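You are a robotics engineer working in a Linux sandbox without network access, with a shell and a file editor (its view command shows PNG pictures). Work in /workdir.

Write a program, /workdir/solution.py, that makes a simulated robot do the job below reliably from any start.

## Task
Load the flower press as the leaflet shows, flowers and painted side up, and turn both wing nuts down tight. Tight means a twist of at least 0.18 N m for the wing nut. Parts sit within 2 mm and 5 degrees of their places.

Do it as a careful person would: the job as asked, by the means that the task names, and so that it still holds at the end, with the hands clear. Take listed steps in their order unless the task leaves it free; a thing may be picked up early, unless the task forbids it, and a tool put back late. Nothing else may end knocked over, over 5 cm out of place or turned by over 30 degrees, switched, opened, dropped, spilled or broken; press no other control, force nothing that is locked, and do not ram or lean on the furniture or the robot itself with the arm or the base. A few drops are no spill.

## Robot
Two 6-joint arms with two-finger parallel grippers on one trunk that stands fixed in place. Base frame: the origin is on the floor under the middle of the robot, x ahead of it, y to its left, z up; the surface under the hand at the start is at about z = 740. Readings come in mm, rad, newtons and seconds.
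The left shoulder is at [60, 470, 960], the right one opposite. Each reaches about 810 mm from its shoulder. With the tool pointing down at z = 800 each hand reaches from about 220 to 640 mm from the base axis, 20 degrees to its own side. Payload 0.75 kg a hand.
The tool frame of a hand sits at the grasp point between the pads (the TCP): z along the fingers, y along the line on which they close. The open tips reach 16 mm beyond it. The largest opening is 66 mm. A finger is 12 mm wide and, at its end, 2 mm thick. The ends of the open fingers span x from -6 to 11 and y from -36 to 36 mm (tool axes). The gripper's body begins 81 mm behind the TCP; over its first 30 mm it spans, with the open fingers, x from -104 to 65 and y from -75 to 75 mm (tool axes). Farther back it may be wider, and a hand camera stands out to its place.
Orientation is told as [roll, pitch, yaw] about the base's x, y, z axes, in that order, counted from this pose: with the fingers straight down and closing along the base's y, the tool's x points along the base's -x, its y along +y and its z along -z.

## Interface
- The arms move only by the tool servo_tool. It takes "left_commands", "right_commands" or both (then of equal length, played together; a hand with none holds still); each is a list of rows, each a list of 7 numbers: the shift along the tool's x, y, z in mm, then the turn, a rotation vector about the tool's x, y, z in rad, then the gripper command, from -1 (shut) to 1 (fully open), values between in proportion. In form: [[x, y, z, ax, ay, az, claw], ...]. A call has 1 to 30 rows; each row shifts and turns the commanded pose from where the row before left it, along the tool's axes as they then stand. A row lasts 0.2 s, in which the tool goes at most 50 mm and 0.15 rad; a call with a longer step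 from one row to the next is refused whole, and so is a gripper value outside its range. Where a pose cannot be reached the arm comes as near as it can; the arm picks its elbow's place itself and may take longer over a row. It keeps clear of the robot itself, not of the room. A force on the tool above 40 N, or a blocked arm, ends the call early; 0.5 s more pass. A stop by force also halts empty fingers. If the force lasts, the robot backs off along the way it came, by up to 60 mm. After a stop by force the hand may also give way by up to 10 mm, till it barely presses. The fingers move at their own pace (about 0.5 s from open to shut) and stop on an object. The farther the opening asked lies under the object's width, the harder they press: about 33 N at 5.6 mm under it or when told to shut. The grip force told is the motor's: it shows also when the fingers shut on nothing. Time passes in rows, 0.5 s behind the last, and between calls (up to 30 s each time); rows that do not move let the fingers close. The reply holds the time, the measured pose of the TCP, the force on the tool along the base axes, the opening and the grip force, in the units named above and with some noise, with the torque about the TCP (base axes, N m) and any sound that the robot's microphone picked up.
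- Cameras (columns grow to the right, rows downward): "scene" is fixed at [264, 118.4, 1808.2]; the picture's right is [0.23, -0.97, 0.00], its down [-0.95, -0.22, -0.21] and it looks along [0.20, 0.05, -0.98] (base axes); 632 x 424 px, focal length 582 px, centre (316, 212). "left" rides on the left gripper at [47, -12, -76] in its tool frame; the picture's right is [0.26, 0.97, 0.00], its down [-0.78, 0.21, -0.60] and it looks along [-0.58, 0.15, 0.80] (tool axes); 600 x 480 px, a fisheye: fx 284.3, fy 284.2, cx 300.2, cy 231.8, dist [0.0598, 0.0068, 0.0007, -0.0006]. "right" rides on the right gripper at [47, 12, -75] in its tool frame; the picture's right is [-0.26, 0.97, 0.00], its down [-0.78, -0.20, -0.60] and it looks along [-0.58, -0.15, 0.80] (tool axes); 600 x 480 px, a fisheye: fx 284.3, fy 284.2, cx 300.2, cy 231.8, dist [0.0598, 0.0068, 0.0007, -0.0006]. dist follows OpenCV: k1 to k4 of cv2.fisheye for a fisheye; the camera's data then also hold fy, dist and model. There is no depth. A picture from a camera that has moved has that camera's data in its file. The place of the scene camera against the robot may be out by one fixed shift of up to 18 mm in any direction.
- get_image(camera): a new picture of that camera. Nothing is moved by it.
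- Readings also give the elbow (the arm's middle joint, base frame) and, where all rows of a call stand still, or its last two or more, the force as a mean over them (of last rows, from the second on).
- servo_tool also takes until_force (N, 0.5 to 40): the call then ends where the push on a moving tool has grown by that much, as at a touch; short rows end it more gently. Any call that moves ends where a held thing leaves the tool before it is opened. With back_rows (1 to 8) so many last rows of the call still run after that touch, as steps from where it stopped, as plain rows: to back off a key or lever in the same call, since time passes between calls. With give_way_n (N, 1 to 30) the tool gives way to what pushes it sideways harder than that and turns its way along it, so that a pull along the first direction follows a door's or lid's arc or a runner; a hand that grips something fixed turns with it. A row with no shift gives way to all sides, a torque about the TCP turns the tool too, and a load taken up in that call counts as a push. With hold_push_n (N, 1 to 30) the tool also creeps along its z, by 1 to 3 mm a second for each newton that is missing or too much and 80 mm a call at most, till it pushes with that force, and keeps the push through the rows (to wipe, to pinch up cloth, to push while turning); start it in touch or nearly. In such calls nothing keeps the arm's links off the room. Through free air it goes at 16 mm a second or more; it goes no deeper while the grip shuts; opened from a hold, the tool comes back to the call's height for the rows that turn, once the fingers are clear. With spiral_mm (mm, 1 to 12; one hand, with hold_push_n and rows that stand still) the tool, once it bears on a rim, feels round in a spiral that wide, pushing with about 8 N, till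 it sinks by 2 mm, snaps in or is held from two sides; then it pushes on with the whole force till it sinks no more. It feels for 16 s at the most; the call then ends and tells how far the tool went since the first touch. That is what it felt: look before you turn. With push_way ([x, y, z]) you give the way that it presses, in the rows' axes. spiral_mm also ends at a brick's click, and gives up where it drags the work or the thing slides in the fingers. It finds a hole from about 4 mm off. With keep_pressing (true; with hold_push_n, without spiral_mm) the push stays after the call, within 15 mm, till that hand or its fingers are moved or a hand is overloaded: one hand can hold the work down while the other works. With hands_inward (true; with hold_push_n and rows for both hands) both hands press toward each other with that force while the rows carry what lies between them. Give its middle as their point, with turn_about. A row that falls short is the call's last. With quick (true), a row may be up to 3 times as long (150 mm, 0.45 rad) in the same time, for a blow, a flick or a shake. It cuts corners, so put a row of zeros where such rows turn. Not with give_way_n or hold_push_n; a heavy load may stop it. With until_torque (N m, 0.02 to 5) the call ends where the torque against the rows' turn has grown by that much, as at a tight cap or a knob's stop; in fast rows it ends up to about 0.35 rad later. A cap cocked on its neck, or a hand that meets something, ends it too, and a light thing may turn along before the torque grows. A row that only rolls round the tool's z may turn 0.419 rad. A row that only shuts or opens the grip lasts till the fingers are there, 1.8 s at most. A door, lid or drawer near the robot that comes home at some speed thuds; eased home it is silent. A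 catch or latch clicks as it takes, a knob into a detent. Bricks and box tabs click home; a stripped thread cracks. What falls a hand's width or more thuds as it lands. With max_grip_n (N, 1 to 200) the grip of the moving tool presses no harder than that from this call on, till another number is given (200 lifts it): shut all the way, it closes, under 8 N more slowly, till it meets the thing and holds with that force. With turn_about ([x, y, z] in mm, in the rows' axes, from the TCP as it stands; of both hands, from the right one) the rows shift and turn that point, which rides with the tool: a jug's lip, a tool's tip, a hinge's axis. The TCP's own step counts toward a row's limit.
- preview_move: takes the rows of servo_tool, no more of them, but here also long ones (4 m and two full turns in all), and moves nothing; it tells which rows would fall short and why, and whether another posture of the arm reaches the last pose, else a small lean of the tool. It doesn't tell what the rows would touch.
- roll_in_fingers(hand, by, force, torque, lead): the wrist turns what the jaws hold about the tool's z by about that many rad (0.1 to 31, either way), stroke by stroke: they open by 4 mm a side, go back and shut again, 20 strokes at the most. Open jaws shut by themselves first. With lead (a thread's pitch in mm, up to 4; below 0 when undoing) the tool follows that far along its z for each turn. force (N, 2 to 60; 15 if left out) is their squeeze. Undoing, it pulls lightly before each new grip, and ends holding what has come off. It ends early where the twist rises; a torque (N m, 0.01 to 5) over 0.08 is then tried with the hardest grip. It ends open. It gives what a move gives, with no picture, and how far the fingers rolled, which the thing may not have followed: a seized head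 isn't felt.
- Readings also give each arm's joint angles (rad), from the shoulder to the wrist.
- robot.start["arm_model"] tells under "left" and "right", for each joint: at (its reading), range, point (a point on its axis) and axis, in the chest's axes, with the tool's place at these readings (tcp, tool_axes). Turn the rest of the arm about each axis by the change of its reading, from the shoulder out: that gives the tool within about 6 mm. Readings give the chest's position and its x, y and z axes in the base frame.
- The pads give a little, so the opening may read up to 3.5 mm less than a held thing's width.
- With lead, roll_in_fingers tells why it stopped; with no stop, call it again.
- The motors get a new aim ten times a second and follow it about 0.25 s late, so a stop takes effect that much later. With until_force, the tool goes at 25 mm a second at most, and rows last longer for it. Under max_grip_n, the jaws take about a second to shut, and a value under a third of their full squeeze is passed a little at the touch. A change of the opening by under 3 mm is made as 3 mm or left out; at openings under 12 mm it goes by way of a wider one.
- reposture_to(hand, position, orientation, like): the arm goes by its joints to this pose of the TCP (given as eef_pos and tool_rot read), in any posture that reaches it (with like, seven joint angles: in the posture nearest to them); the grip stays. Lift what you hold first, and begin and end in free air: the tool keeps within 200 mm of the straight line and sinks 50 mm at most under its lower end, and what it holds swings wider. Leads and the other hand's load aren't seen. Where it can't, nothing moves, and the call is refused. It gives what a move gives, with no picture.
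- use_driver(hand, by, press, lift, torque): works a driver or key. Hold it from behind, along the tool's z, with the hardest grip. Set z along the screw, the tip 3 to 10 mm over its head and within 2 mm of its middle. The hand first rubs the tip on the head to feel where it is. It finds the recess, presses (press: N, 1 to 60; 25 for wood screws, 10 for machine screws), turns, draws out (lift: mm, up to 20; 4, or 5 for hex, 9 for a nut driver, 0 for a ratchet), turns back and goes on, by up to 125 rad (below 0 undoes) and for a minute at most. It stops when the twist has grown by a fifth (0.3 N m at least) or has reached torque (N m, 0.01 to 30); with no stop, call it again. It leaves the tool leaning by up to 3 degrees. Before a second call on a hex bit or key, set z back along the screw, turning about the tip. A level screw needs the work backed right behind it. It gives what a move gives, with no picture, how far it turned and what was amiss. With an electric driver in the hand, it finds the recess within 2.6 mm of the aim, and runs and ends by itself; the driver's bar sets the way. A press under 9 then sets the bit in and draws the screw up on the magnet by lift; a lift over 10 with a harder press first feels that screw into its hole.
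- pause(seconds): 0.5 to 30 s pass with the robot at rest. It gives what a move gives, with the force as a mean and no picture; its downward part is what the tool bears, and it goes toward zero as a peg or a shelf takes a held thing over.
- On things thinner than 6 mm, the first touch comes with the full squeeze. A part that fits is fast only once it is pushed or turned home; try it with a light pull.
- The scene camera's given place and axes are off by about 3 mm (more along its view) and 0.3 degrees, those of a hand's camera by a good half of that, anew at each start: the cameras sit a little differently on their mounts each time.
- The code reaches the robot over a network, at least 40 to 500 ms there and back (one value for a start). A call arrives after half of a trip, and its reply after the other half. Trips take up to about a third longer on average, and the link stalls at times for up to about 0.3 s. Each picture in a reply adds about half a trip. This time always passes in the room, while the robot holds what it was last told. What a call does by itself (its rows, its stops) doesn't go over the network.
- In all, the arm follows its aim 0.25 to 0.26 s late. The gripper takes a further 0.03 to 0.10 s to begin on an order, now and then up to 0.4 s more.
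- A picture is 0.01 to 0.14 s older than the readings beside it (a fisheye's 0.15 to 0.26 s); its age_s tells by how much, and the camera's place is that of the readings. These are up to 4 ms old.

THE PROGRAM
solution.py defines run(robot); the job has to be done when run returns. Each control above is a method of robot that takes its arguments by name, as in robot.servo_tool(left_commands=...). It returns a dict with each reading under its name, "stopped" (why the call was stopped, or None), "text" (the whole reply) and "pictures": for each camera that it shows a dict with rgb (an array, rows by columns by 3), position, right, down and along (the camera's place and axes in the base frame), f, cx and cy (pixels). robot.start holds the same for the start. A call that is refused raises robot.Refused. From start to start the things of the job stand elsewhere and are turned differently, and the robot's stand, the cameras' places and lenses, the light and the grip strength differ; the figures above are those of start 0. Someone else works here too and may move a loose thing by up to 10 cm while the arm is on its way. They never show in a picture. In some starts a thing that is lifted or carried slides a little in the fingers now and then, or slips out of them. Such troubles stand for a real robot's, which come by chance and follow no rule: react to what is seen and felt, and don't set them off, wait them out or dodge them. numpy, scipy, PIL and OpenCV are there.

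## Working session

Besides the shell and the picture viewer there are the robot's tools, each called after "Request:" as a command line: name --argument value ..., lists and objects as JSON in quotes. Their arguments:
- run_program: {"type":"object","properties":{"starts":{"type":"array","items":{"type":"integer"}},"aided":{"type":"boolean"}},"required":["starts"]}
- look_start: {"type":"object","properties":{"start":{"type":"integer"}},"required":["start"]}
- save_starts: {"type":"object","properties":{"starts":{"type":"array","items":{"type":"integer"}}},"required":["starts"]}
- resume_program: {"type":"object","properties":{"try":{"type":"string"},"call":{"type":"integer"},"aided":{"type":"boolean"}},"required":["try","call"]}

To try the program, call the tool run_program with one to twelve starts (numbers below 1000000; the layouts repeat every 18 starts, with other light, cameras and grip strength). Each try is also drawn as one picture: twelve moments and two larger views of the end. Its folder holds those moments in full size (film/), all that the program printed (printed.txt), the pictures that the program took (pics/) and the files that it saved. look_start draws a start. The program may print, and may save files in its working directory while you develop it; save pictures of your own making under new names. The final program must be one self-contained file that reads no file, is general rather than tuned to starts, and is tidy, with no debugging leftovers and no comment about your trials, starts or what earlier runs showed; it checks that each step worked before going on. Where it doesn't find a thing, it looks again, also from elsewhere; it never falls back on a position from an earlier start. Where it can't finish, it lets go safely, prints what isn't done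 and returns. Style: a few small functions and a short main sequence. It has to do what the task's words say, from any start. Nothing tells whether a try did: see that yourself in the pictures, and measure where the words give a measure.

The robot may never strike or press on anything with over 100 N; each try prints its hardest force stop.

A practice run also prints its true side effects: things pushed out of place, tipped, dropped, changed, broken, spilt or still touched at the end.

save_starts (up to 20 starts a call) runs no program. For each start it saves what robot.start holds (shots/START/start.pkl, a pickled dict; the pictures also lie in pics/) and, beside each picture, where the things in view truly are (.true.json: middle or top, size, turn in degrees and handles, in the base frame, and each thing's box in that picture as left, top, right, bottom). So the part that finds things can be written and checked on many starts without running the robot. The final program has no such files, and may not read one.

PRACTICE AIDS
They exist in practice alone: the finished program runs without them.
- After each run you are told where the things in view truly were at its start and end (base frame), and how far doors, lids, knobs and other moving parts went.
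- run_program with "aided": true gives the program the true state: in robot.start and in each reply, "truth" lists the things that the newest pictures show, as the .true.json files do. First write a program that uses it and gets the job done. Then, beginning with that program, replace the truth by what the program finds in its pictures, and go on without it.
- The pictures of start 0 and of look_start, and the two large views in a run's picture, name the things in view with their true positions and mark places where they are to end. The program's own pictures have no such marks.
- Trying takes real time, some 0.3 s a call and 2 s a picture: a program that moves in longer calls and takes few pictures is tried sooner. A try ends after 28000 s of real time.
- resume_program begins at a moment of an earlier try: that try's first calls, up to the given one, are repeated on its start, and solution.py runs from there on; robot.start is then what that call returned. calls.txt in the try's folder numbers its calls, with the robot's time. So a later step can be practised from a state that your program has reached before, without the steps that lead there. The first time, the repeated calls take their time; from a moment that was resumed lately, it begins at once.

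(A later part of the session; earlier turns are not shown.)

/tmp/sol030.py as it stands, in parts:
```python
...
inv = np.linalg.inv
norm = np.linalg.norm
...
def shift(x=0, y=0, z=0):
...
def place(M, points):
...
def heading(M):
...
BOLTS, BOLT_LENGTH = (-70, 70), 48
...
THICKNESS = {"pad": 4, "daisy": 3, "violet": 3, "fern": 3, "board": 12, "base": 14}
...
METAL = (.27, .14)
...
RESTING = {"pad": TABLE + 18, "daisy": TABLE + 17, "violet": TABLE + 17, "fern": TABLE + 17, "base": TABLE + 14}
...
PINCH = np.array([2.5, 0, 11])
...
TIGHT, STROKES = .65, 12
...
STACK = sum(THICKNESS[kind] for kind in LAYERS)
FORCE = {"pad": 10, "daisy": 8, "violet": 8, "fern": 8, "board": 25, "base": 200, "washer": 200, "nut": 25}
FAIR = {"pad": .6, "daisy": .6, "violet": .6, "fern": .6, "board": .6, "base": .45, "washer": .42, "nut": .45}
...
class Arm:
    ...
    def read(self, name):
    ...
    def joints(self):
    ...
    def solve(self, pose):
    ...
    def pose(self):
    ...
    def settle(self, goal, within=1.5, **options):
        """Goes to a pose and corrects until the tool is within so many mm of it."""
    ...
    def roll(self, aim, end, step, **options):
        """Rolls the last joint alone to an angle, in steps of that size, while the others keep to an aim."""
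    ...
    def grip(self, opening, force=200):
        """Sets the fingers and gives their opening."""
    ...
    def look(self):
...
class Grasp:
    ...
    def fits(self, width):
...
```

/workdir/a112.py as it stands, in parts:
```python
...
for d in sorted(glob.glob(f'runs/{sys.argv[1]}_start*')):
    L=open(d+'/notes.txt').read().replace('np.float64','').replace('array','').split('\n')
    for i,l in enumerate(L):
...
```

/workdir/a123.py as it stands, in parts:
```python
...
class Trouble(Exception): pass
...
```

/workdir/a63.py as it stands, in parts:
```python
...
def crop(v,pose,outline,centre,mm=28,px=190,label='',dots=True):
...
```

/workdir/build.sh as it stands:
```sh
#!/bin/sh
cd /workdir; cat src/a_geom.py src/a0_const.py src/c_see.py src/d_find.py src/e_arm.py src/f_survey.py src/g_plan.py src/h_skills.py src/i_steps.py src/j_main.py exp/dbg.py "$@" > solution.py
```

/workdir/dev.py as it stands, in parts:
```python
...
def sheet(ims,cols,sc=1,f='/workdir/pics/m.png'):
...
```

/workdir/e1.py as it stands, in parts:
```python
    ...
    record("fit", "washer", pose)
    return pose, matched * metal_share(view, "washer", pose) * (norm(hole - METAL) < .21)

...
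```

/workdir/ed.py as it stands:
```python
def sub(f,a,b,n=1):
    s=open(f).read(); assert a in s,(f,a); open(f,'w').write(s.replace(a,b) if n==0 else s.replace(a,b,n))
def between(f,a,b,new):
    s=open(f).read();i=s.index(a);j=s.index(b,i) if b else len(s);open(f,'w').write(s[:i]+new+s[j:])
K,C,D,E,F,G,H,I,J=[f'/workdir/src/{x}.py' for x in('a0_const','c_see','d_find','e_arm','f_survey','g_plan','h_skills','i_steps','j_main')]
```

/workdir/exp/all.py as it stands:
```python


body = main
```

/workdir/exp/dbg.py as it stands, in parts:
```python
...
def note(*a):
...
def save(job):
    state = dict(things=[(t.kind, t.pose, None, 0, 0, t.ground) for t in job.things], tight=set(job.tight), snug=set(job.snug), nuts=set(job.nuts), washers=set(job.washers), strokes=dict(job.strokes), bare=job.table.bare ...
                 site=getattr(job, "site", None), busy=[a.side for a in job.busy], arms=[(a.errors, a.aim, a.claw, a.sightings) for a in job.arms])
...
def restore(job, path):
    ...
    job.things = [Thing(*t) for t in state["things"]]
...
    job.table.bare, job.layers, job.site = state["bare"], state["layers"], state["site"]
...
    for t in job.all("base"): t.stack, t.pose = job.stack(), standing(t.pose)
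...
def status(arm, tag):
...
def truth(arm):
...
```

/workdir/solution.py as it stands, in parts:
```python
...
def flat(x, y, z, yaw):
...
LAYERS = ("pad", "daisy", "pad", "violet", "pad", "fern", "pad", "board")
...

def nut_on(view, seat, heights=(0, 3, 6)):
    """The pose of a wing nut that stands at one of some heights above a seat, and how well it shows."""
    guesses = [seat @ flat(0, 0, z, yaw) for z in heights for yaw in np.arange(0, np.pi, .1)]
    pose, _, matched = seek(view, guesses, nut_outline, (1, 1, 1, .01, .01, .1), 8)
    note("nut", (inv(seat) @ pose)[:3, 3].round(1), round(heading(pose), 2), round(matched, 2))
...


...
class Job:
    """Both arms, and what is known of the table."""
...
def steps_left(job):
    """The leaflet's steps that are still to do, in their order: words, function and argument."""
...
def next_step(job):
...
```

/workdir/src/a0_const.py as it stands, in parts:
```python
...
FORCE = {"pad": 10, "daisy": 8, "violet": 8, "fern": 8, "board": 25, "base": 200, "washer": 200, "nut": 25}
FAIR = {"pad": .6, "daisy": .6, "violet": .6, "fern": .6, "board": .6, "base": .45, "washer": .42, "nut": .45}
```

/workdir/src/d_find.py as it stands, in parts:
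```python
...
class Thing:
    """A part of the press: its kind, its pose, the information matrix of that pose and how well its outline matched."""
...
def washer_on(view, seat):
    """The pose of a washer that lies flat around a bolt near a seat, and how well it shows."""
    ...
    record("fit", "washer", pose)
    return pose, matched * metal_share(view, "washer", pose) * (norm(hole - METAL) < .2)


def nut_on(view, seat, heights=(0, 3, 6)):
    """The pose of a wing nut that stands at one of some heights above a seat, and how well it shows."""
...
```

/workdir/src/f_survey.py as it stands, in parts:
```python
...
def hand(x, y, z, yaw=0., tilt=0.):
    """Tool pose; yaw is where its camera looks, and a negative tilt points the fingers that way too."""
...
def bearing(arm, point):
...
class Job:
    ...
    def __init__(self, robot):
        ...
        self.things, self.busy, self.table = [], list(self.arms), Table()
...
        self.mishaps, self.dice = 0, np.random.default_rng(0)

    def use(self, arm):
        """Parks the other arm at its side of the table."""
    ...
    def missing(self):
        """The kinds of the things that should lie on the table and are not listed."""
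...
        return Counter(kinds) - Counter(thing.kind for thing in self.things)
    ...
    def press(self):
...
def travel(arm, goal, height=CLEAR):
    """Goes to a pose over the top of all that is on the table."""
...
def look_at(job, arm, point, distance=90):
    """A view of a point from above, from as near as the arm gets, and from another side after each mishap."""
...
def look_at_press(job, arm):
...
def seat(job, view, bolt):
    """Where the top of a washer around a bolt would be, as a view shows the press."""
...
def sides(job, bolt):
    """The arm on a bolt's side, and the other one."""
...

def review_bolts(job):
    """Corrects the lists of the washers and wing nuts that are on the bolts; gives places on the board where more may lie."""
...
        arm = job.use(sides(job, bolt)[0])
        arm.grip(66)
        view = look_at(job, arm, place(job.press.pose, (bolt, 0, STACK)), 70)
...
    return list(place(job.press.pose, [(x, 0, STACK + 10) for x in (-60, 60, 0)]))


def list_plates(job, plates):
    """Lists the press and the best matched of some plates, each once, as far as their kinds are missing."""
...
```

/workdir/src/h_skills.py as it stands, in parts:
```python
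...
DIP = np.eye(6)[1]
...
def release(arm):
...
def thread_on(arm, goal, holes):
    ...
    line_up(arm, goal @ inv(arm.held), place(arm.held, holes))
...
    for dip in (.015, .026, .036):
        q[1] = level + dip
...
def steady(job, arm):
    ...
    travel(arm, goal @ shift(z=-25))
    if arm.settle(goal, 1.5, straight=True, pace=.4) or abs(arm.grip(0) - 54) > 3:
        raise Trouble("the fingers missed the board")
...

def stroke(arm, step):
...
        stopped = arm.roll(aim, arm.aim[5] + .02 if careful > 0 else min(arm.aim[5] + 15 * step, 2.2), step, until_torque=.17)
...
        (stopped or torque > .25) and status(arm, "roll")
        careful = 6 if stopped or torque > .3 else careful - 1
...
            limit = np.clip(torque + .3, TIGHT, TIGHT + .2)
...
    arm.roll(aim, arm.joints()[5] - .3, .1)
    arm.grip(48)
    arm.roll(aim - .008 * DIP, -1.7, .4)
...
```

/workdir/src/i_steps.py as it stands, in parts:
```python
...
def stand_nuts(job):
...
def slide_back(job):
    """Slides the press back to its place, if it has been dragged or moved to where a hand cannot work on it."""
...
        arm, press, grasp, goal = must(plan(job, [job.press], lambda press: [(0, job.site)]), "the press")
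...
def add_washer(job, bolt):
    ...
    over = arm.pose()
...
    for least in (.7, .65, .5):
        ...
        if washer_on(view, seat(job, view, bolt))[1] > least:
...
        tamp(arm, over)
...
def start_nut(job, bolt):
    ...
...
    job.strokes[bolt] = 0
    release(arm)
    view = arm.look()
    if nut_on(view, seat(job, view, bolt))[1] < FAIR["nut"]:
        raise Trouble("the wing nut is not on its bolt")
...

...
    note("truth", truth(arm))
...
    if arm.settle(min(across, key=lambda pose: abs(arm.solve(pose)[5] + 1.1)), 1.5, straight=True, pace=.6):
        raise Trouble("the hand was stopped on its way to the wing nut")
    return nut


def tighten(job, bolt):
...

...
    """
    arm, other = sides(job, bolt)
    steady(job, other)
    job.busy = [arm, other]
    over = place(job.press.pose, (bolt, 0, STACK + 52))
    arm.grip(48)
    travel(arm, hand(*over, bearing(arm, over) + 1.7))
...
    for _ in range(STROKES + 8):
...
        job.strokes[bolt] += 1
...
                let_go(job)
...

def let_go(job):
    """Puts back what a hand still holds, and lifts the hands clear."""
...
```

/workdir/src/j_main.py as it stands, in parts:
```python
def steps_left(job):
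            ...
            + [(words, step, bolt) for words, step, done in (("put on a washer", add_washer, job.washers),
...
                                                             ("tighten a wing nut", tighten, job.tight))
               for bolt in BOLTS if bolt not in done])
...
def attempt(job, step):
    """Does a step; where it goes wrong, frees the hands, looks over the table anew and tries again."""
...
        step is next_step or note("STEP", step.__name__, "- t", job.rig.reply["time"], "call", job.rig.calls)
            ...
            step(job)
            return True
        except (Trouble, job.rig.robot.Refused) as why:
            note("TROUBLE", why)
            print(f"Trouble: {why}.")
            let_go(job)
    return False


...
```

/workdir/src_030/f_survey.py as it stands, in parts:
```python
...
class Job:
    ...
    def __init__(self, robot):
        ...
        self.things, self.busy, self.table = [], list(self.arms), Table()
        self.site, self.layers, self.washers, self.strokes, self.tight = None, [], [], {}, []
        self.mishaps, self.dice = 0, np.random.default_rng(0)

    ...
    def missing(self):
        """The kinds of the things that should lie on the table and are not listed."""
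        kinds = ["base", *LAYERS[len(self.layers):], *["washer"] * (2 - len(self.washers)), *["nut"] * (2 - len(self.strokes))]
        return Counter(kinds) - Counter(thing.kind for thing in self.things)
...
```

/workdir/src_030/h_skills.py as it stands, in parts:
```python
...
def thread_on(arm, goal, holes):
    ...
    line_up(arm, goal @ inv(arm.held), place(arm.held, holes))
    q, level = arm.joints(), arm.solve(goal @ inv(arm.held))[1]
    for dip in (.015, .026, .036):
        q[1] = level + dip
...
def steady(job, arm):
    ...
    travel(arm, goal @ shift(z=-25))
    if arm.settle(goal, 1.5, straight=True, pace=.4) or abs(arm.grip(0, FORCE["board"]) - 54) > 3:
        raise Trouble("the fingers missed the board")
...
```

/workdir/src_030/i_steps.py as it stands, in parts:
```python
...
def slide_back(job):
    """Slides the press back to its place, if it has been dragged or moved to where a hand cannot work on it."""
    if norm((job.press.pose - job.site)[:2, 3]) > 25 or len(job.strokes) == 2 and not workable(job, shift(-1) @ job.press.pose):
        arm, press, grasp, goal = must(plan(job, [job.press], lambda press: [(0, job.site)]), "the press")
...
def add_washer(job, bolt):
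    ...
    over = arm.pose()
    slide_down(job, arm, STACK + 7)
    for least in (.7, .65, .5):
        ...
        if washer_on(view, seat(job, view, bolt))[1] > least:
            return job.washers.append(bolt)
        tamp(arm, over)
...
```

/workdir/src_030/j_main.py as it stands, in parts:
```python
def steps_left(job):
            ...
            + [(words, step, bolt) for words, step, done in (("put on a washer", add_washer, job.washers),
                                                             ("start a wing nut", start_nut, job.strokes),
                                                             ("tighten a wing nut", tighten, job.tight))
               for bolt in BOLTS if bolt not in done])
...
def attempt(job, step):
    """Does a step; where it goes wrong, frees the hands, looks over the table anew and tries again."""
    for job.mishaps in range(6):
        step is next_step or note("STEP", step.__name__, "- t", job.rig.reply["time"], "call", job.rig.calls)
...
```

```bash
cd /workdir; cat > e2.py <<'E'
from ed import *
sub(D,'(norm(hole - METAL) < .21)','(norm(hole - METAL) < .2)')
# dips
sub(H,'''    q, level = arm.joints(), arm.solve(goal @ inv(arm.held))[1]
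''','''    q, level, pinched = arm.joints(), arm.solve(goal @ inv(arm.held))[1], place(inv(arm.held), PINCH)
''')
sub(H,'''            return True
    return False


def fit_on''','''            return True
        if arm.load.kind in THICKNESS and norm(place(inv(arm.held), PINCH) - pinched) > 2.5:
            break
    return False


def fit_on''')
sub(I,'slide_down(job, arm, STACK + 7)','slide_down(job, arm, STACK + 4)')
sub(I,'return job.washers.append(bolt)','return job.washers.add(bolt)')
# state
sub(F,'''        self.site, self.layers, self.washers, self.strokes, self.tight = None, [], [], {}, []
''','''        self.site, self.layers, self.strokes = None, [], Counter()
        self.washers, self.nuts, self.snug, self.tight = set(), set(), set(), set()
''')
sub(F,'(2 - len(self.strokes))','(2 - len(self.nuts))')
between(F,'def review_bolts(','def list_plates(','''def review_bolts(job):
    """Corrects the lists of the washers and wing nuts that are on the bolts; gives places on the board where more may lie."""
    for bolt in set(BOLTS) - job.snug:
        arm = job.use(sides(job, bolt)[0])
        arm.grip(66)
        view = look_at(job, arm, place(job.press.pose, (bolt, 0, STACK)), 70)
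        top = seat(job, view, bolt)
        job.nuts.discard(bolt)
        if bolt in job.washers and nut_on(view, top)[1] > FAIR["nut"]:
            job.nuts.add(bolt)
        elif (shown := washer_on(view, top)[1]) > .5:
            job.washers.add(bolt)
        elif shown < .35 and not job.strokes[bolt]:
            job.washers.discard(bolt)
    return list(place(job.press.pose, [(x, 0, STACK + 10) for x in (-60, 60, 0)]))


''')
sub(I,'len(job.strokes) == 2 and','len(job.nuts) == 2 and')
sub(I,'''    job.strokes[bolt] = 0
    release(arm)''','''    job.nuts.add(bolt)
    job.strokes[bolt] = 0
    release(arm)''')
sub(H,'''abs(arm.grip(0, FORCE["board"]) - 54)''','''abs(arm.grip(0) - 54)''')
between(H,'def stroke(',None,'''def stroke(arm, step):
    """Pushes the wings round with the fingers' edges. Tells how far the nut turned against a load, and whether it then stood fast:
    the twist rose well beyond that at which it still turned, or so high that a finger slipped."""
    arm.grip(18)
    aim, careful, limit, torque, strained, fast = arm.aim + .008 * DIP, 0, TIGHT, 0, 0, False
    while not fast and arm.aim[5] < (2.5 if careful > 0 else 2.1):
        angle, borne = arm.joints()[5], torque
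        stopped = arm.roll(aim, arm.aim[5] + .02 if careful > 0 else min(arm.aim[5] + 15 * step, 2.2), step, until_torque=.17)
        turned, torque = arm.joints()[5] - angle, arm.read("torque")[2]
        (stopped or torque > .25) and status(arm, "roll")
        careful = 6 if stopped or torque > .3 else careful - 1
        strained += turned * (min(borne, torque) > .3)
        if turned > .016:
            limit = np.clip(torque + .3, TIGHT, TIGHT + .2)
        fast = torque >= limit or not stopped and turned > .045 and borne > max(.48, torque + .2)
    arm.roll(aim, arm.joints()[5] - .3, .1)
    arm.grip(48)
    arm.roll(aim - .008 * DIP, -1.7, .4)
    return strained, fast
''')
between(I,'def tighten(','def let_go(','''def straddle(job, arm, bolt, nut):
    """Finds a wing nut near where it was and sets the open fingers on both sides of its hub; gives its pose."""
    view, height = arm.look(), max(STROKES - job.strokes[bolt], 0) / 2
    sights = (nut_on(view, shift(*nut[:2, 3], RESTING["base"] + STACK + 1), [z]) for z in (height, 0))
    nut = next((pose for pose, shown in sights if shown > FAIR["nut"]), None)
    note("truth", truth(arm))
    if nut is None:
        raise Trouble("the wing nut does not show on its bolt")
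    across = (hand(*nut[:2, 3], RESTING["base"] + STACK + 21 + max(height, 3), heading(nut) + quarter) for quarter in (-np.pi / 2, np.pi / 2))
    if arm.settle(min(across, key=lambda pose: abs(arm.solve(pose)[5] + 1.1)), 1.5, straight=True, pace=.6):
        raise Trouble("the hand was stopped on its way to the wing nut")
    return nut


def tighten(job, bolt):
    """Turns a wing nut down until it has stood fast twice, while the other hand keeps the press from turning along.

    A nut that went on turning against a load is only snug, as the stack is still giving way: it gets a second go after the other.
    """
    arm, other = sides(job, bolt)
    steady(job, other)
    job.busy = [arm, other]
    over = place(job.press.pose, (bolt, 0, STACK + 52))
    arm.grip(48)
    travel(arm, hand(*over, bearing(arm, over) + 1.7))
    nut, again, strained, stops = seat(job, arm.look(), bolt), bolt in job.snug, 0, 0
    for _ in range(STROKES + 8):
        nut = straddle(job, arm, bolt, nut)
        job.strokes[bolt] += 1
        down = job.strokes[bolt] > STROKES - 3
        turned, fast = stroke(arm, .04 if down else .14)
        strained, stops = strained + turned, stops + fast
        note("STROKE", job.strokes[bolt], round(turned, 2), fast)
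        if fast and down:
            job.snug.add(bolt)
            if stops >= 2:
                if again or strained < .6 and not job.mishaps:
                    job.tight.add(bolt)
                note("TIGHT" if bolt in job.tight else "SNUG", "after", job.strokes[bolt])
                let_go(job)
                return look_at_press(job, arm)
        elif fast and stops >= 2:
            raise Trouble("the wing nut stuck before it was down")
    if bolt in job.snug:
        raise Trouble("the wing nut does not stay tight")
    take_nut_off(job, arm, bolt)


def take_nut_off(job, arm, bolt):
    """Puts a wing nut that turns without taking the thread back on the table."""
    let_go(job)
    view = arm.look()
    job.things.append(Thing("nut", nut_on(view, seat(job, view, bolt))[0], ground=RESTING["base"] + STACK))
    job.nuts.remove(bolt)
    stand_nuts(job)


''')
sub(J,'''("start a wing nut", start_nut, job.strokes),
''','''("start a wing nut", start_nut, job.nuts),
                                                             ("turn a wing nut down", tighten, job.snug),
''') if 'start a wing nut' in open(J).read() else sub(I,'''("start a wing nut", start_nut, job.strokes),
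''','''("start a wing nut", start_nut, job.nuts),
                                                             ("turn a wing nut down", tighten, job.snug),
''')
sub(J,'for job.mishaps in range(6):','for job.mishaps in range(10):')
G_='/workdir/exp/dbg.py'
sub(G_,'tight=list(job.tight), washers=list(job.washers), strokes=dict(job.strokes),','tight=set(job.tight), snug=set(job.snug), nuts=set(job.nuts), washers=set(job.washers), strokes=dict(job.strokes),')
sub(G_,'''    job.washers, job.strokes = state.get("washers", []), state.get("strokes", {})''','''    job.washers, job.strokes = set(state["washers"]), Counter(state["strokes"])
    job.nuts, job.snug = set(state.get("nuts", state["strokes"])), set(state.get("snug", state["tight"]))''')
sub(G_,'job.tight = state.get("tight", [])','job.tight = set(state["tight"])')
E
python e2.py && ./build.sh exp/all.py && python lint.py | grep -v "unused local"; grep -n "strokes\|\.tight\|\.snug\|\.nuts" src/*.py; cat src/j_main.py
```

```text
unused {'plate_outline', 'restore', 'run'}
src/f_survey.py:21:        self.site, self.layers, self.strokes = None, [], Counter()
src/f_survey.py:22:        self.washers, self.nuts, self.snug, self.tight = set(), set(), set(), set()
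src/f_survey.py:36:        kinds = ["base", *LAYERS[len(self.layers):], *["washer"] * (2 - len(self.washers)), *["nut"] * (2 - len(self.nuts))]
src/f_survey.py:169:    for bolt in set(BOLTS) - job.snug:
src/f_survey.py:174:        job.nuts.discard(bolt)
src/f_survey.py:176:            job.nuts.add(bolt)
src/f_survey.py:179:        elif shown < .35 and not job.strokes[bolt]:
src/i_steps.py:41:    if norm((job.press.pose - job.site)[:2, 3]) > 25 or len(job.nuts) == 2 and not workable(job, shift(-1) @ job.press.pose):
src/i_steps.py:95:    job.nuts.add(bolt)
src/i_steps.py:96:    job.strokes[bolt] = 0
src/i_steps.py:107:    view, height = arm.look(), max(STROKES - job.strokes[bolt], 0) / 2
src/i_steps.py:130:    nut, again, strained, stops = seat(job, arm.look(), bolt), bolt in job.snug, 0, 0
src/i_steps.py:133:        job.strokes[bolt] += 1
src/i_steps.py:134:        down = job.strokes[bolt] > STROKES - 3
src/i_steps.py:137:        note("STROKE", job.strokes[bolt], round(turned, 2), fast)
src/i_steps.py:139:            job.snug.add(bolt)
src/i_steps.py:142:                    job.tight.add(bolt)
src/i_steps.py:143:                note("TIGHT" if bolt in job.tight else "SNUG", "after", job.strokes[bolt])
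src/i_steps.py:148:    if bolt in job.snug:
src/i_steps.py:158:    job.nuts.remove(bolt)
src/j_main.py:7:                                                             ("start a wing nut", start_nut, job.nuts),
src/j_main.py:8:                                                             ("turn a wing nut down", tighten, job.snug),
src/j_main.py:9:                                                             ("tighten a wing nut", tighten, job.tight))


def steps_left(job):
    """The leaflet's steps that are still to do, in their order: words, function and argument."""
    return ([(f"lay on the {kind}", add_layer, kind) for kind in LAYERS[len(job.layers):]]
            + [(words, step, bolt) for words, step, done in (("put on a washer", add_washer, job.washers),
                                                             ("start a wing nut", start_nut, job.nuts),
                                                             ("turn a wing nut down", tighten, job.snug),
                                                             ("tighten a wing nut", tighten, job.tight))
               for bolt in BOLTS if bolt not in done])


def next_step(job):
    for _, step, argument in steps_left(job)[:1]:
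        note("STEP", step.__name__, argument, "t", job.rig.reply["time"], "call", job.rig.calls)
        slide_back(job)
        step(job, argument)


def attempt(job, step):
    """Does a step; where it goes wrong, frees the hands, looks over the table anew and tries again."""
    for job.mishaps in range(10):
        step is next_step or note("STEP", step.__name__, "- t", job.rig.reply["time"], "call", job.rig.calls)
        save(job)
        try:
            if job.mishaps and step is not survey:
                take_stock(job)
            step(job)
            return True
        except (Trouble, job.rig.robot.Refused) as why:
            note("TROUBLE", why)
            print(f"Trouble: {why}.")
            let_go(job)
    return False


def main(robot):
    job = Job(robot)
    if all(attempt(job, step) for step in (survey, clear_site, bring_base)):
        for _ in range(24):
            if not steps_left(job) or not attempt(job, next_step):
                break
    job.use(None)
    left = [words for words, _, _ in steps_left(job)]
    note("END", job.rig.reply["time"], left)
    print("Not done: " + "; ".join(left) + "." if left else "The press is loaded and both wing nuts are tight.")
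```

```bash
cd /workdir; python - <<'E'
from ed import *
sub(F,'''        if bolt in job.washers and nut_on(view, top)[1] > FAIR["nut"]:
            job.nuts.add(bolt)
''','''        if nut_on(view, top)[1] > FAIR["nut"]:
            job.nuts.add(bolt)
            job.washers.add(bolt)
''')
E
awk '/STEP add_washer/,0' runs/030_start133/notes.txt | sed 's/np.float64//g; s/array//g' | grep -v "^truth\|^lined\|^at grasp\|^refit" | cut -c1-190 | head -110
```

```text
STEP add_washer -70 t 1140.9 call 551
plan ('left', 'washer', ([468., 163., 756.]), 0.0, (3.3), ([273., -71., 798.]))
in hand washer [  0.23   0.78   0.04   0.95 -17.13   0.06] 0.83 17.0 [ 2.35  0.1  10.79]
press [-2.63 -0.96  0.1  -0.45  0.42 -2.71] 0.65
bolts [ 1.38 -0.18  0.01  0.03  0.12  0.05]
in hand washer [-0.02 -0.16 -0.01 -1.13 -5.41 -0.01] 0.68 17.0 [ 2.33 -0.06 10.79]
in hand washer [-0.51  0.02  0.07 -0.89 67.59 -0.23] 0.66 17.0 [ 1.81 -0.04 10.87]
SUNK washer [-0.84] 0.015 [-9.6, 21.0, 1.3]
in hand washer [ -0.83   0.39  -0.04  -1.52 -71.65   0.31] 0.6 16.7 [ 0.99  0.34 10.79]
SUNK washer [4.22] 0.026 [6.2, -14.4, 8.9]
press [0.76 0.19 0.13 0.24 0.15 3.84] 0.63
seated [-6.39  0.45 -0.26] 0.29 0.54
press [-3.64 -0.18  0.11 -0.53  0.41 -7.2 ] 0.57
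seated [-7.67  3.4  -0.23] 0.77 1.0
STEP add_washer 70 t 1216.5 call 595
plan ('left', 'washer', ([589., 169., 756.]), 0.4444444444444444, (3.6), ([275.,  65., 798.]))
in hand washer [  0.52   1.16  -0.05  -1.   -17.81   0.07] 0.76 17.0 [ 2.37 -0.17  7.44]
press [ 3.5   0.5   0.23 -0.27  1.49  5.84] 0.68
bolts [ 1.07 -0.88 -0.   -0.03  0.02  0.03]
in hand washer [-0.03  0.09  0.02 -1.26 -2.25  0.19] 0.74 17.0 [ 2.35 -0.08  7.46]
in hand washer [ -1.47   0.32  -0.07   1.05 -44.95  -0.27] 0.52 17.0 [1.04 0.24 7.39]
SUNK washer [2.39] 0.015 [2.8, -3.8, 4.4]
in hand washer [ -0.06  -0.12  -0.01  -0.33 -14.62  -0.03] 0.52 17.0 [1.03 0.12 7.36]
SUNK washer [2.37] 0.026 [-3.6, 4.0, 6.5]
in hand washer [ 1.53 -0.34 -0.03 -1.65 54.37  0.41] 0.5 17.0 [ 2.37 -0.23  7.41]
SUNK washer [2.83] 0.036 [-1.8, 3.2, 12.1]
TROUBLE the washer did not go onto the press
in hand washer [ 0.06  0.12  0.02 -4.5  10.79  0.72] 0.76 17.0 [ 2.39 -0.13  7.44]
set down [-0.68  0.18  1.87 -0.23  0.12 -0.14]
press [ 0.93 -0.81  0.11  0.73 -0.01 -4.47] 0.66
nut [-2.7  2.7  6. ] 1.87 0.29
press [-0.11  0.81 -0.03  0.28  1.63 -8.93] 0.49
seated [ 5.8  -3.8   0.19] 0.21 0.17
small [590.35 169.06 750.  ] [0.77, 0.48, 0.44] ('washer', ([591.28, 168.2 , 755.77]), (1.0))
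small [ 384.37 -148.71  750.  ] [0.65] ('nut', ([ 383.79, -148.4 ,  739.97]), (1.0))
small [ 279.7  -156.15  750.  ] [0.72] ('nut', ([ 278.88, -156.34,  740.13]), (1.0))
groups {} [('base', 0.86, 273.0, -0.0, 754.0), ('washer', 0.77, 591.0, 168.0, 756.0), ('nut', 0.65, 384.0, -148.0, 740.0), ('nut', 0.72, 279.0, -156.0, 740.0)]
STEP add_washer 70 t 1447.5 call 702
plan ('left', 'washer', ([591., 168., 756.]), 0.4444444444444444, (3.1), ([274.,  70., 798.]))
in hand washer [ -0.02   0.88  -0.05  -1.44 -24.73   0.15] 0.77 17.0 [ 2.18 -0.05 10.47]
press [-0.55 -0.94  0.21 -0.35  1.89  9.75] 0.67
bolts [ 1.   -0.05  0.    0.01  0.   -0.02]
in hand washer [-0.01  0.03  0.   -0.82 -0.45  0.12] 0.83 17.0 [ 2.17 -0.02 10.47]
in hand washer [-0.63  0.7   0.13  3.56 90.39 -0.6 ] 0.5 17.0 [ 1.5   0.68 10.63]
SUNK washer [5.65] 0.015 [-0.8, 2.5, 2.1]
press [-0.1   0.02  0.31  0.82  1.88 10.59] 0.64
seated [ 1.07 -0.06 -0.28] 0.83 1.0
STEP start_nut -70 t 1507.7 call 734
plan ('right', 'nut', ([ 384., -148.,  740.]), 0, (0.0), ([275., -70., 802.]))
plan ('right', 'nut', ([ 384., -148.,  740.]), 0, (0.0), ([275., -70., 802.]))
in hand nut [ 0.35  0.38 -0.07 -1.12 -7.75  0.03] 0.77 32.6 [-0.52  0.4  23.07]
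press [-0.02  0.64 -0.04  0.95  0.53 -4.68] 0.76
seated [-5.48 -0.07  0.35] 0.4 0.58
bolts [-5.4  -0.07  0.35 -0.    0.01  0.  ]
in hand nut [-0.17 -0.2  -0.   -3.43 16.29 -0.08] 0.72 32.6 [-0.5   0.24 23.12]
in hand nut [ 0.08  0.06 -0.05 -1.23 -4.75  0.05] 0.72 32.6 [-0.48  0.31 23.05]
SUNK nut [-0.41] 0.015 [2.4, 6.3, 7.3]
in hand nut [  0.29   0.1   -0.28   1.95 -20.86   0.22] 0.72 32.6 [-0.44  0.39 22.71]
SUNK nut [-0.74] 0.026 [-0.7, -1.1, 8.7]
in hand nut [  0.23   0.05  -0.29   6.18 -15.37   0.27] 0.72 32.6 [-0.39  0.36 22.37]
SUNK nut [-0.79] 0.036 [-5.9, -10.8, 9.9]
TROUBLE the nut did not go onto the press
in hand nut [-0.2   0.02 -0.14  4.16 33.14 -0.01] 0.74 32.6 [-0.21  0.33 22.32]
set down [ 0.17 -1.01  0.34 -5.3   1.54 -7.32]
press [ 1.08 -0.83  0.22  0.24 -0.38 -2.77] 0.7
nut [-3.1  2.3 -0.1] 2.68 0.3
press [-0.51  0.49  0.24  0.16  2.06 -1.45] 0.59
nut [-0.7 -4.4 -0.2] 2.52 0.29
small [ 384.33 -148.89  750.  ] [0.64] ('nut', ([ 384.48, -147.89,  740.05]), (1.0))
small [ 278.85 -156.36  750.  ] [0.71] ('nut', ([ 279.17, -156.22,  739.99]), (1.0))
groups {} [('base', 0.87, 274.0, 1.0, 754.0), ('nut', 0.64, 384.0, -148.0, 740.0), ('nut', 0.71, 279.0, -156.0, 740.0)]
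STEP start_nut -70 t 1738.6 call 834
plan ('right', 'nut', ([ 384., -148.,  740.]), 0, (0.1), ([274., -69., 802.]))
plan ('right', 'nut', ([ 384., -148.,  740.]), 0, (0.1), ([274., -69., 802.]))
in hand nut [ 0.17  0.75 -0.06 -2.36 -7.26 -0.02] 0.74 32.6 [ 0.11  0.41 22.55]
press [-0.47 -0.21  0.44  0.44 -2.01 -1.48] 0.76
seated [-5.86  0.35  0.13] 0.33 0.62
bolts [-5.7   0.38  0.13 -0.   -0.   -0.  ]
in hand nut [ 0.19 -0.04 -0.27  4.02 -8.24  0.06] 0.73 32.6 [ 0.21  0.32 22.26]
in hand nut [-0.1   0.   -0.04 -1.9  16.    0.03] 0.69 32.6 [ 0.29  0.35 22.25]
SUNK nut [-1.28] 0.015 [-2.2, -3.6, 3.6]
in hand nut [-0.07 -0.08 -0.08 -2.68 22.21  0.05] 0.72 32.6 [ 0.47  0.3  22.21]
SUNK nut [-1.22] 0.026 [0.3, -0.1, 12.1]
in hand nut [  -1.48    2.62    0.01  -16.08 -592.67   56.91] 0.33 15.6 [-6.94  2.79 19.17]
TROUBLE the nut is not in the fingers
press [ 2.23 -0.32 -0.03  1.06  0.89 -2.16] 0.76
nut [ 3.9 -4.5  6.2] 3.07 0.34
press [-1.41 -1.28  0.16 -0.34  2.01  3.65] 0.77
nut [-4.9  1.7  3. ] -2.84 0.26
small [ 384.77 -148.03  750.  ] [] None
small [ 279.15 -156.18  750.  ] [0.73] ('nut', ([ 278.62, -156.39,  739.97]), (1.0))
small [276.62 -61.97 801.  ] [] None
small [275.36  58.02 801.  ] [] None
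small [275.99  -1.98 801.  ] [] None
small [258.24 111.71 750.  ] [] None
small [ 249.35 -122.68  750.  ] [] None
groups {'nut': 1} [('base', 0.91, 276.0, -2.0, 754.0), ('nut', 0.73, 279.0, -156.0, 740.0)]
press [ 0.48  1.2  -0.06  1.3   1.02 -4.84] 0.75
nut [ 4.5 -4.6  6. ] 3.07 0.31
press [-0.52 -1.22  0.23 -0.6   2.43  5.7 ] 0.78
nut [-5.5  3.   5.9] -2.86 0.26
small [ 384.77 -148.03  750.  ] [] None
small [276.69 -62.02 801.  ] [] None
small [275.33  57.97 801.  ] [] None
small [276.01  -2.03 801.  ] [] None
small [258.24 111.71 750.  ] [] None
small [ 249.35 -122.68  750.  ] [] None
small [ 279.55 -108.06  750.  ] [] None
small [280.7   93.99 750.  ] [0.0, 0.0] None
small [ 602.08 -106.94  750.  ] [] None
```

```bash
cd /workdir; python - <<'E'
from ed import *
sub(K,'"washer": .42, "nut": .45}','"washer": .4, "nut": .4}\nSHOWN = .45')
sub(F,'nut_on(view, top)[1] > FAIR["nut"]','nut_on(view, top)[1] > SHOWN')
sub(I,'[1] < FAIR["nut"]','[1] < SHOWN')
sub(I,'if shown > FAIR["nut"])','if shown > SHOWN)')
sub(J,'for job.mishaps in range(10):','for job.mishaps in range(8):')
sub(J,'except (Trouble, job.rig.robot.Refused) as why:','except (Trouble, job.rig.robot.Refused, ValueError, cv2.error) as why:\n            note(__import__("traceback").format_exc()) if not isinstance(why, Trouble) else 0')
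E
grep -n 'FAIR\[' src/*.py; ./build.sh exp/all.py; python lint.py | grep -v "unused local"
cat > a124.py <<'E'
from a92 import *
import re,time
def note(*a): pass
def record(*a): pass
s_=open('src/d_find.py').read();exec(s_[s_.index('def nut_on('):],globals())
S30=[126,127,129,131,133,136,139,140,142,143]
R=[];k=0
for s,e,f,n,T in fits('030',S30,'nut ['):
    k+=1
    m=float(n.split()[-1])
    if m>.56 and k%6: continue
    v=view(e);p=f[2]
    seat=shift(p[0,3]+4,p[1,3]-4,p[2,3]) if m>.45 else shift(*p[:2,3],792)
    t=time.process_time();q,m2=nut_on(v,seat,[0] if m>.45 else (0,3,6));t=time.process_time()-t
    R.append((s,m,m2,norm((q-p)[:2,3]),t))
R=np.array(R);print(R[R[:,1]<=.45][:,:4].round(2).tolist());T_=R[R[:,1]>.45];print(len(T_),np.sort(T_[:,2])[:10],np.sort(T_[:,3])[-8:],T_[:,4].mean())
E
python a124.py
```

```text
src/h_skills.py:17:    if matched < (.32 if thing.kind in STANCES else FAIR[thing.kind]):
src/h_skills.py:36:    if not arm.holds() or load.kind in THICKNESS and matched < FAIR[load.kind]:
src/h_skills.py:38:    if matched > FAIR[load.kind]:
src/h_skills.py:40:    return matched > FAIR[load.kind]
unused {'restore', 'plate_outline', 'run'}
[[127.0, 0.21, 0.37, 10.88], [133.0, 0.29, 0.25, 8.19], [133.0, 0.3, 0.26, 6.3], [133.0, 0.29, 0.33, 7.36], [133.0, 0.34, 0.36, 0.4], [133.0, 0.26, 0.26, 7.43], [133.0, 0.31, 0.33, 1.95], [133.0, 0.26, 0.27, 0.54], [133.0, 0.29, 0.31, 0.64], [133.0, 0.24, 0.24, 7.56], [133.0, 0.3, 0.66, 9.75], [133.0, 0.29, 0.68, 9.74], [133.0, 0.38, 0.37, 0.58], [133.0, 0.33, 0.35, 8.92], [133.0, 0.29, 0.35, 8.21], [133.0, 0.34, 0.33, 8.42], [133.0, 0.31, 0.33, 1.36], [133.0, 0.33, 0.71, 7.34], [133.0, 0.32, 0.36, 9.57], [133.0, 0.27, 0.25, 6.54], [133.0, 0.33, 0.71, 10.22], [133.0, 0.29, 0.26, 2.78], [133.0, 0.36, 0.75, 9.5],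 [133.0, 0.27, 0.26, 0.9], [133.0, 0.31, 0.76, 10.77], [133.0, 0.27, 0.27, 1.34], [133.0, 0.32, 0.36, 8.1], [133.0, 0.25, 0.24, 7.15], [133.0, 0.29, 0.34, 7.44], [133.0, 0.25, 0.26, 7.18], [136.0, 0.32, 0.27, 0.38], [140.0, 0.2, 0.23, 6.6], [140.0, 0.29, 0.27, 8.44], [140.0, 0.26, 0.22, 2.07], [140.0, 0.32, 0.3, 4.87], [140.0, 0.29, 0.32, 6.14], [140.0, 0.21, 0.22, 6.21], [142.0, 0.29, 0.31, 4.11], [142.0, 0.26, 0.23, 6.65], [143.0, 0.42, 0.67, 5.25], [143.0, 0.35, 0.62, 8.26], [143.0, 0.35, 0.67, 9.04], [143.0, 0.39, 0.66, 1.75], [143.0, 0.32, 0.67, 5.83], [143.0, 0.41, 0.65, 9.25], [143.0, 0.23, 0.72, 8.73], [143.0, 0.32, 0.7, 5.85], [143.0, 0.27, 0.39, 9.24], [143.0, 0.36, 0.64, 2.89], [143.0, 0.26, 0.7, 7.97], [143.0, 0.29, 0.38, 10.72]]
60 [0.47 0.49 0.5  0.52 0.53 0.53 0.54 0.54 0.54 0.54] [0.44 0.45 0.47 0.49 0.5  0.64 0.73 1.  ] 0.18855033210000016
```

```bash
cd /workdir; cat > a125.py <<'E'
from a92 import *
def note(*a): pass
def record(*a): pass
s_=open('src/d_find.py').read();exec(s_[s_.index('def nut_on('):],globals())
ims=[]
for s,e,f,n,T in fits('030',[133],'nut ['):
    m=float(n.split()[-1])
    if m>.45: continue
    v=view(e);p=f[2]
    q,m2=nut_on(v,shift(*p[:2,3],792),(0,3,6))
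    if m2>.45:
        ims.append(crop(v,q,nut_outline,(0,0,9),36,260,f'{m} {m2:.2f}'))
        print(n,q[:3,3],[(t['name'],t['centre']) for t in T if ('wing' in t['name'] or 'washer' in t['name']) and t['centre'][2]>780 or 'base' in t['name']])
sheet(ims,3,1)
E
python a125.py
```

```text
nut [1.9 3.9 6.1] -2.05 0.3 [267.14 -80.52 791.88] [('press base', [276.0, -15.0, 771.0]), ('washer', [272.0, 56.0, 791.0]), ('washer', [273.0, -95.0, 791.0]), ('wing nut', [265.0, -81.0, 799.0])]
nut [1.2 4.3 6. ] 3.01 0.29 [266.9  -80.28 791.54] [('press base', [276.0, -15.0, 771.0]), ('washer', [272.0, 56.0, 791.0]), ('washer', [273.0, -95.0, 791.0]), ('wing nut', [265.0, -81.0, 799.0])]
nut [ 4.7  4.7 -0.1] -2.31 0.33 [270.33 -83.75 791.82] [('press base', [276.0, -22.0, 771.0]), ('washer', [272.0, 48.0, 791.0]), ('washer', [274.0, -102.0, 791.0]), ('wing nut', [269.0, -84.0, 799.0])]
nut [3.2 1.6 6. ] 2.41 0.33 [270.   -83.85 791.58] [('press base', [276.0, -22.0, 771.0]), ('washer', [272.0, 48.0, 791.0]), ('washer', [274.0, -102.0, 791.0]), ('wing nut', [269.0, -84.0, 799.0])]
nut [5.2 1.7 6. ] -2.98 0.36 [269.81 -84.32 791.73] [('press base', [276.0, -22.0, 771.0]), ('washer', [272.0, 48.0, 791.0]), ('washer', [274.0, -102.0, 791.0]), ('wing nut', [269.0, -84.0, 799.0])]
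nut [2.3 2.3 6.3] 2.62 0.31 [269.76 -83.75 791.67] [('press base', [276.0, -22.0, 771.0]), ('washer', [272.0, 48.0, 791.0]), ('washer', [274.0, -102.0, 791.0]), ('wing nut', [269.0, -84.0, 799.0])]
```

View /workdir/pics/m.png

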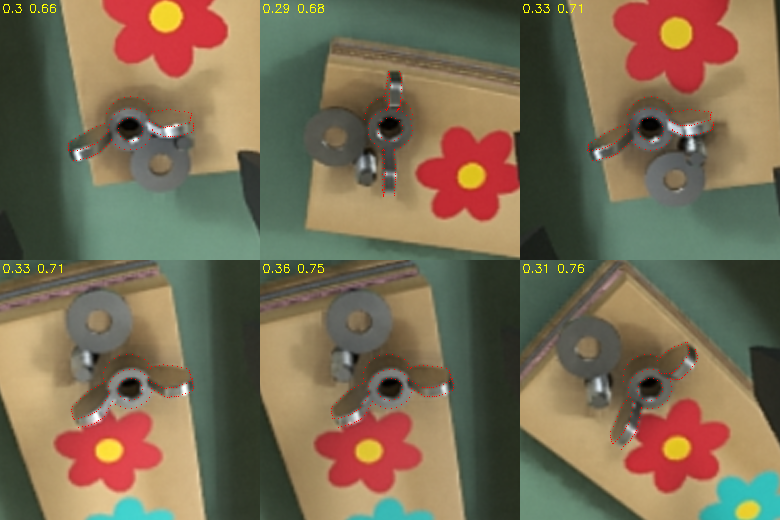

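```bash
cd /workdir; python - <<'E'
from ed import *
sub(D,'def nut_on(view, seat, heights=(0, 3, 6)):','def nut_on(view, seat, heights=(0, 3, 6), span=5):')
sub(D,'nut_outline, (1, 1, 1, .01, .01, .1), 8)','nut_outline, (1, 1, 1, .01, .01, .1), span)')
sub(I,'RESTING["base"] + STACK + 1), [z]) for z','RESTING["base"] + STACK + 1), [z], 8) for z')
E
./build.sh exp/all.py; python lint.py | grep -v "unused local"
cat > a126.py <<'E'
"""dry run of tighten/review logic with stubs"""
exec(open('solution.py').read())
def note(*a): print(*a)
class A:
    side='right';sign=-1;load=None
    def grip(s,*a): return 54
    def look(s): return None
    def solve(s,p): return np.zeros(6)
    def settle(s,*a,**k): return None
class R: reply={'time':0};calls=0
job=Job.__new__(Job);job.rig=R();job.arms=[A(),A()];job.layers=list(LAYERS);job.strokes=Counter();job.washers={-70,70};job.nuts={-70,70};job.snug=set();job.tight=set();job.mishaps=0
job.things=[Thing('base',flat(277,0,754,np.pi/2),stack=37)];job.site=job.press.pose
steady=travel=let_go=look_at_press=slide_back=lambda *a:None
seat=lambda job,v,b:shift(277,b,793)
nut_on=lambda v,s,h=None,span=5:(s,.6)
truth=lambda a:''
script=iter([(0,False)]*10+[(1.5,False),(1,True),(.1,True)]+[(0,False)]*12+[(.1,True),(.1,True)]+[(0,False),(.1,True),(.05,True)])
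stroke=lambda arm,step:next(script)
while steps_left(job): next_step(job)
print(job.tight,job.strokes)
E
python a126.py | grep -v "^truth" | tr '\n' ';'; rm -f log.pks notes.txt; cp -r src src_032
```

```text
unused {'restore', 'run', 'plate_outline'}
STEP tighten -70 t 0 call 0;STROKE 1 0 False;STROKE 2 0 False;STROKE 3 0 False;STROKE 4 0 False;STROKE 5 0 False;STROKE 6 0 False;STROKE 7 0 False;STROKE 8 0 False;STROKE 9 0 False;STROKE 10 0 False;STROKE 11 1.5 False;STROKE 12 1 True;STROKE 13 0.1 True;SNUG after 13;STEP tighten 70 t 0 call 0;STROKE 1 0 False;STROKE 2 0 False;STROKE 3 0 False;STROKE 4 0 False;STROKE 5 0 False;STROKE 6 0 False;STROKE 7 0 False;STROKE 8 0 False;STROKE 9 0 False;STROKE 10 0 False;STROKE 11 0 False;STROKE 12 0 False;STROKE 13 0.1 True;STROKE 14 0.1 True;TIGHT after 14;STEP tighten -70 t 0 call 0;STROKE 14 0 False;STROKE 15 0.1 True;STROKE 16 0.05 True;TIGHT after 16;{-70, 70} Counter({-70: 16, 70: 14});
```

```bash
cd /workdir; python -c "import ast;ast.parse(open('solution.py').read())"; tail -5 solution.py
```

```text
def truth(arm):
    return [(t["centre"], t["yaw"]) for t in arm.rig.reply.get("truth", []) if "nut" in t["name"] and t["centre"][2] > 780 or "base" in t["name"]]


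body = main
```

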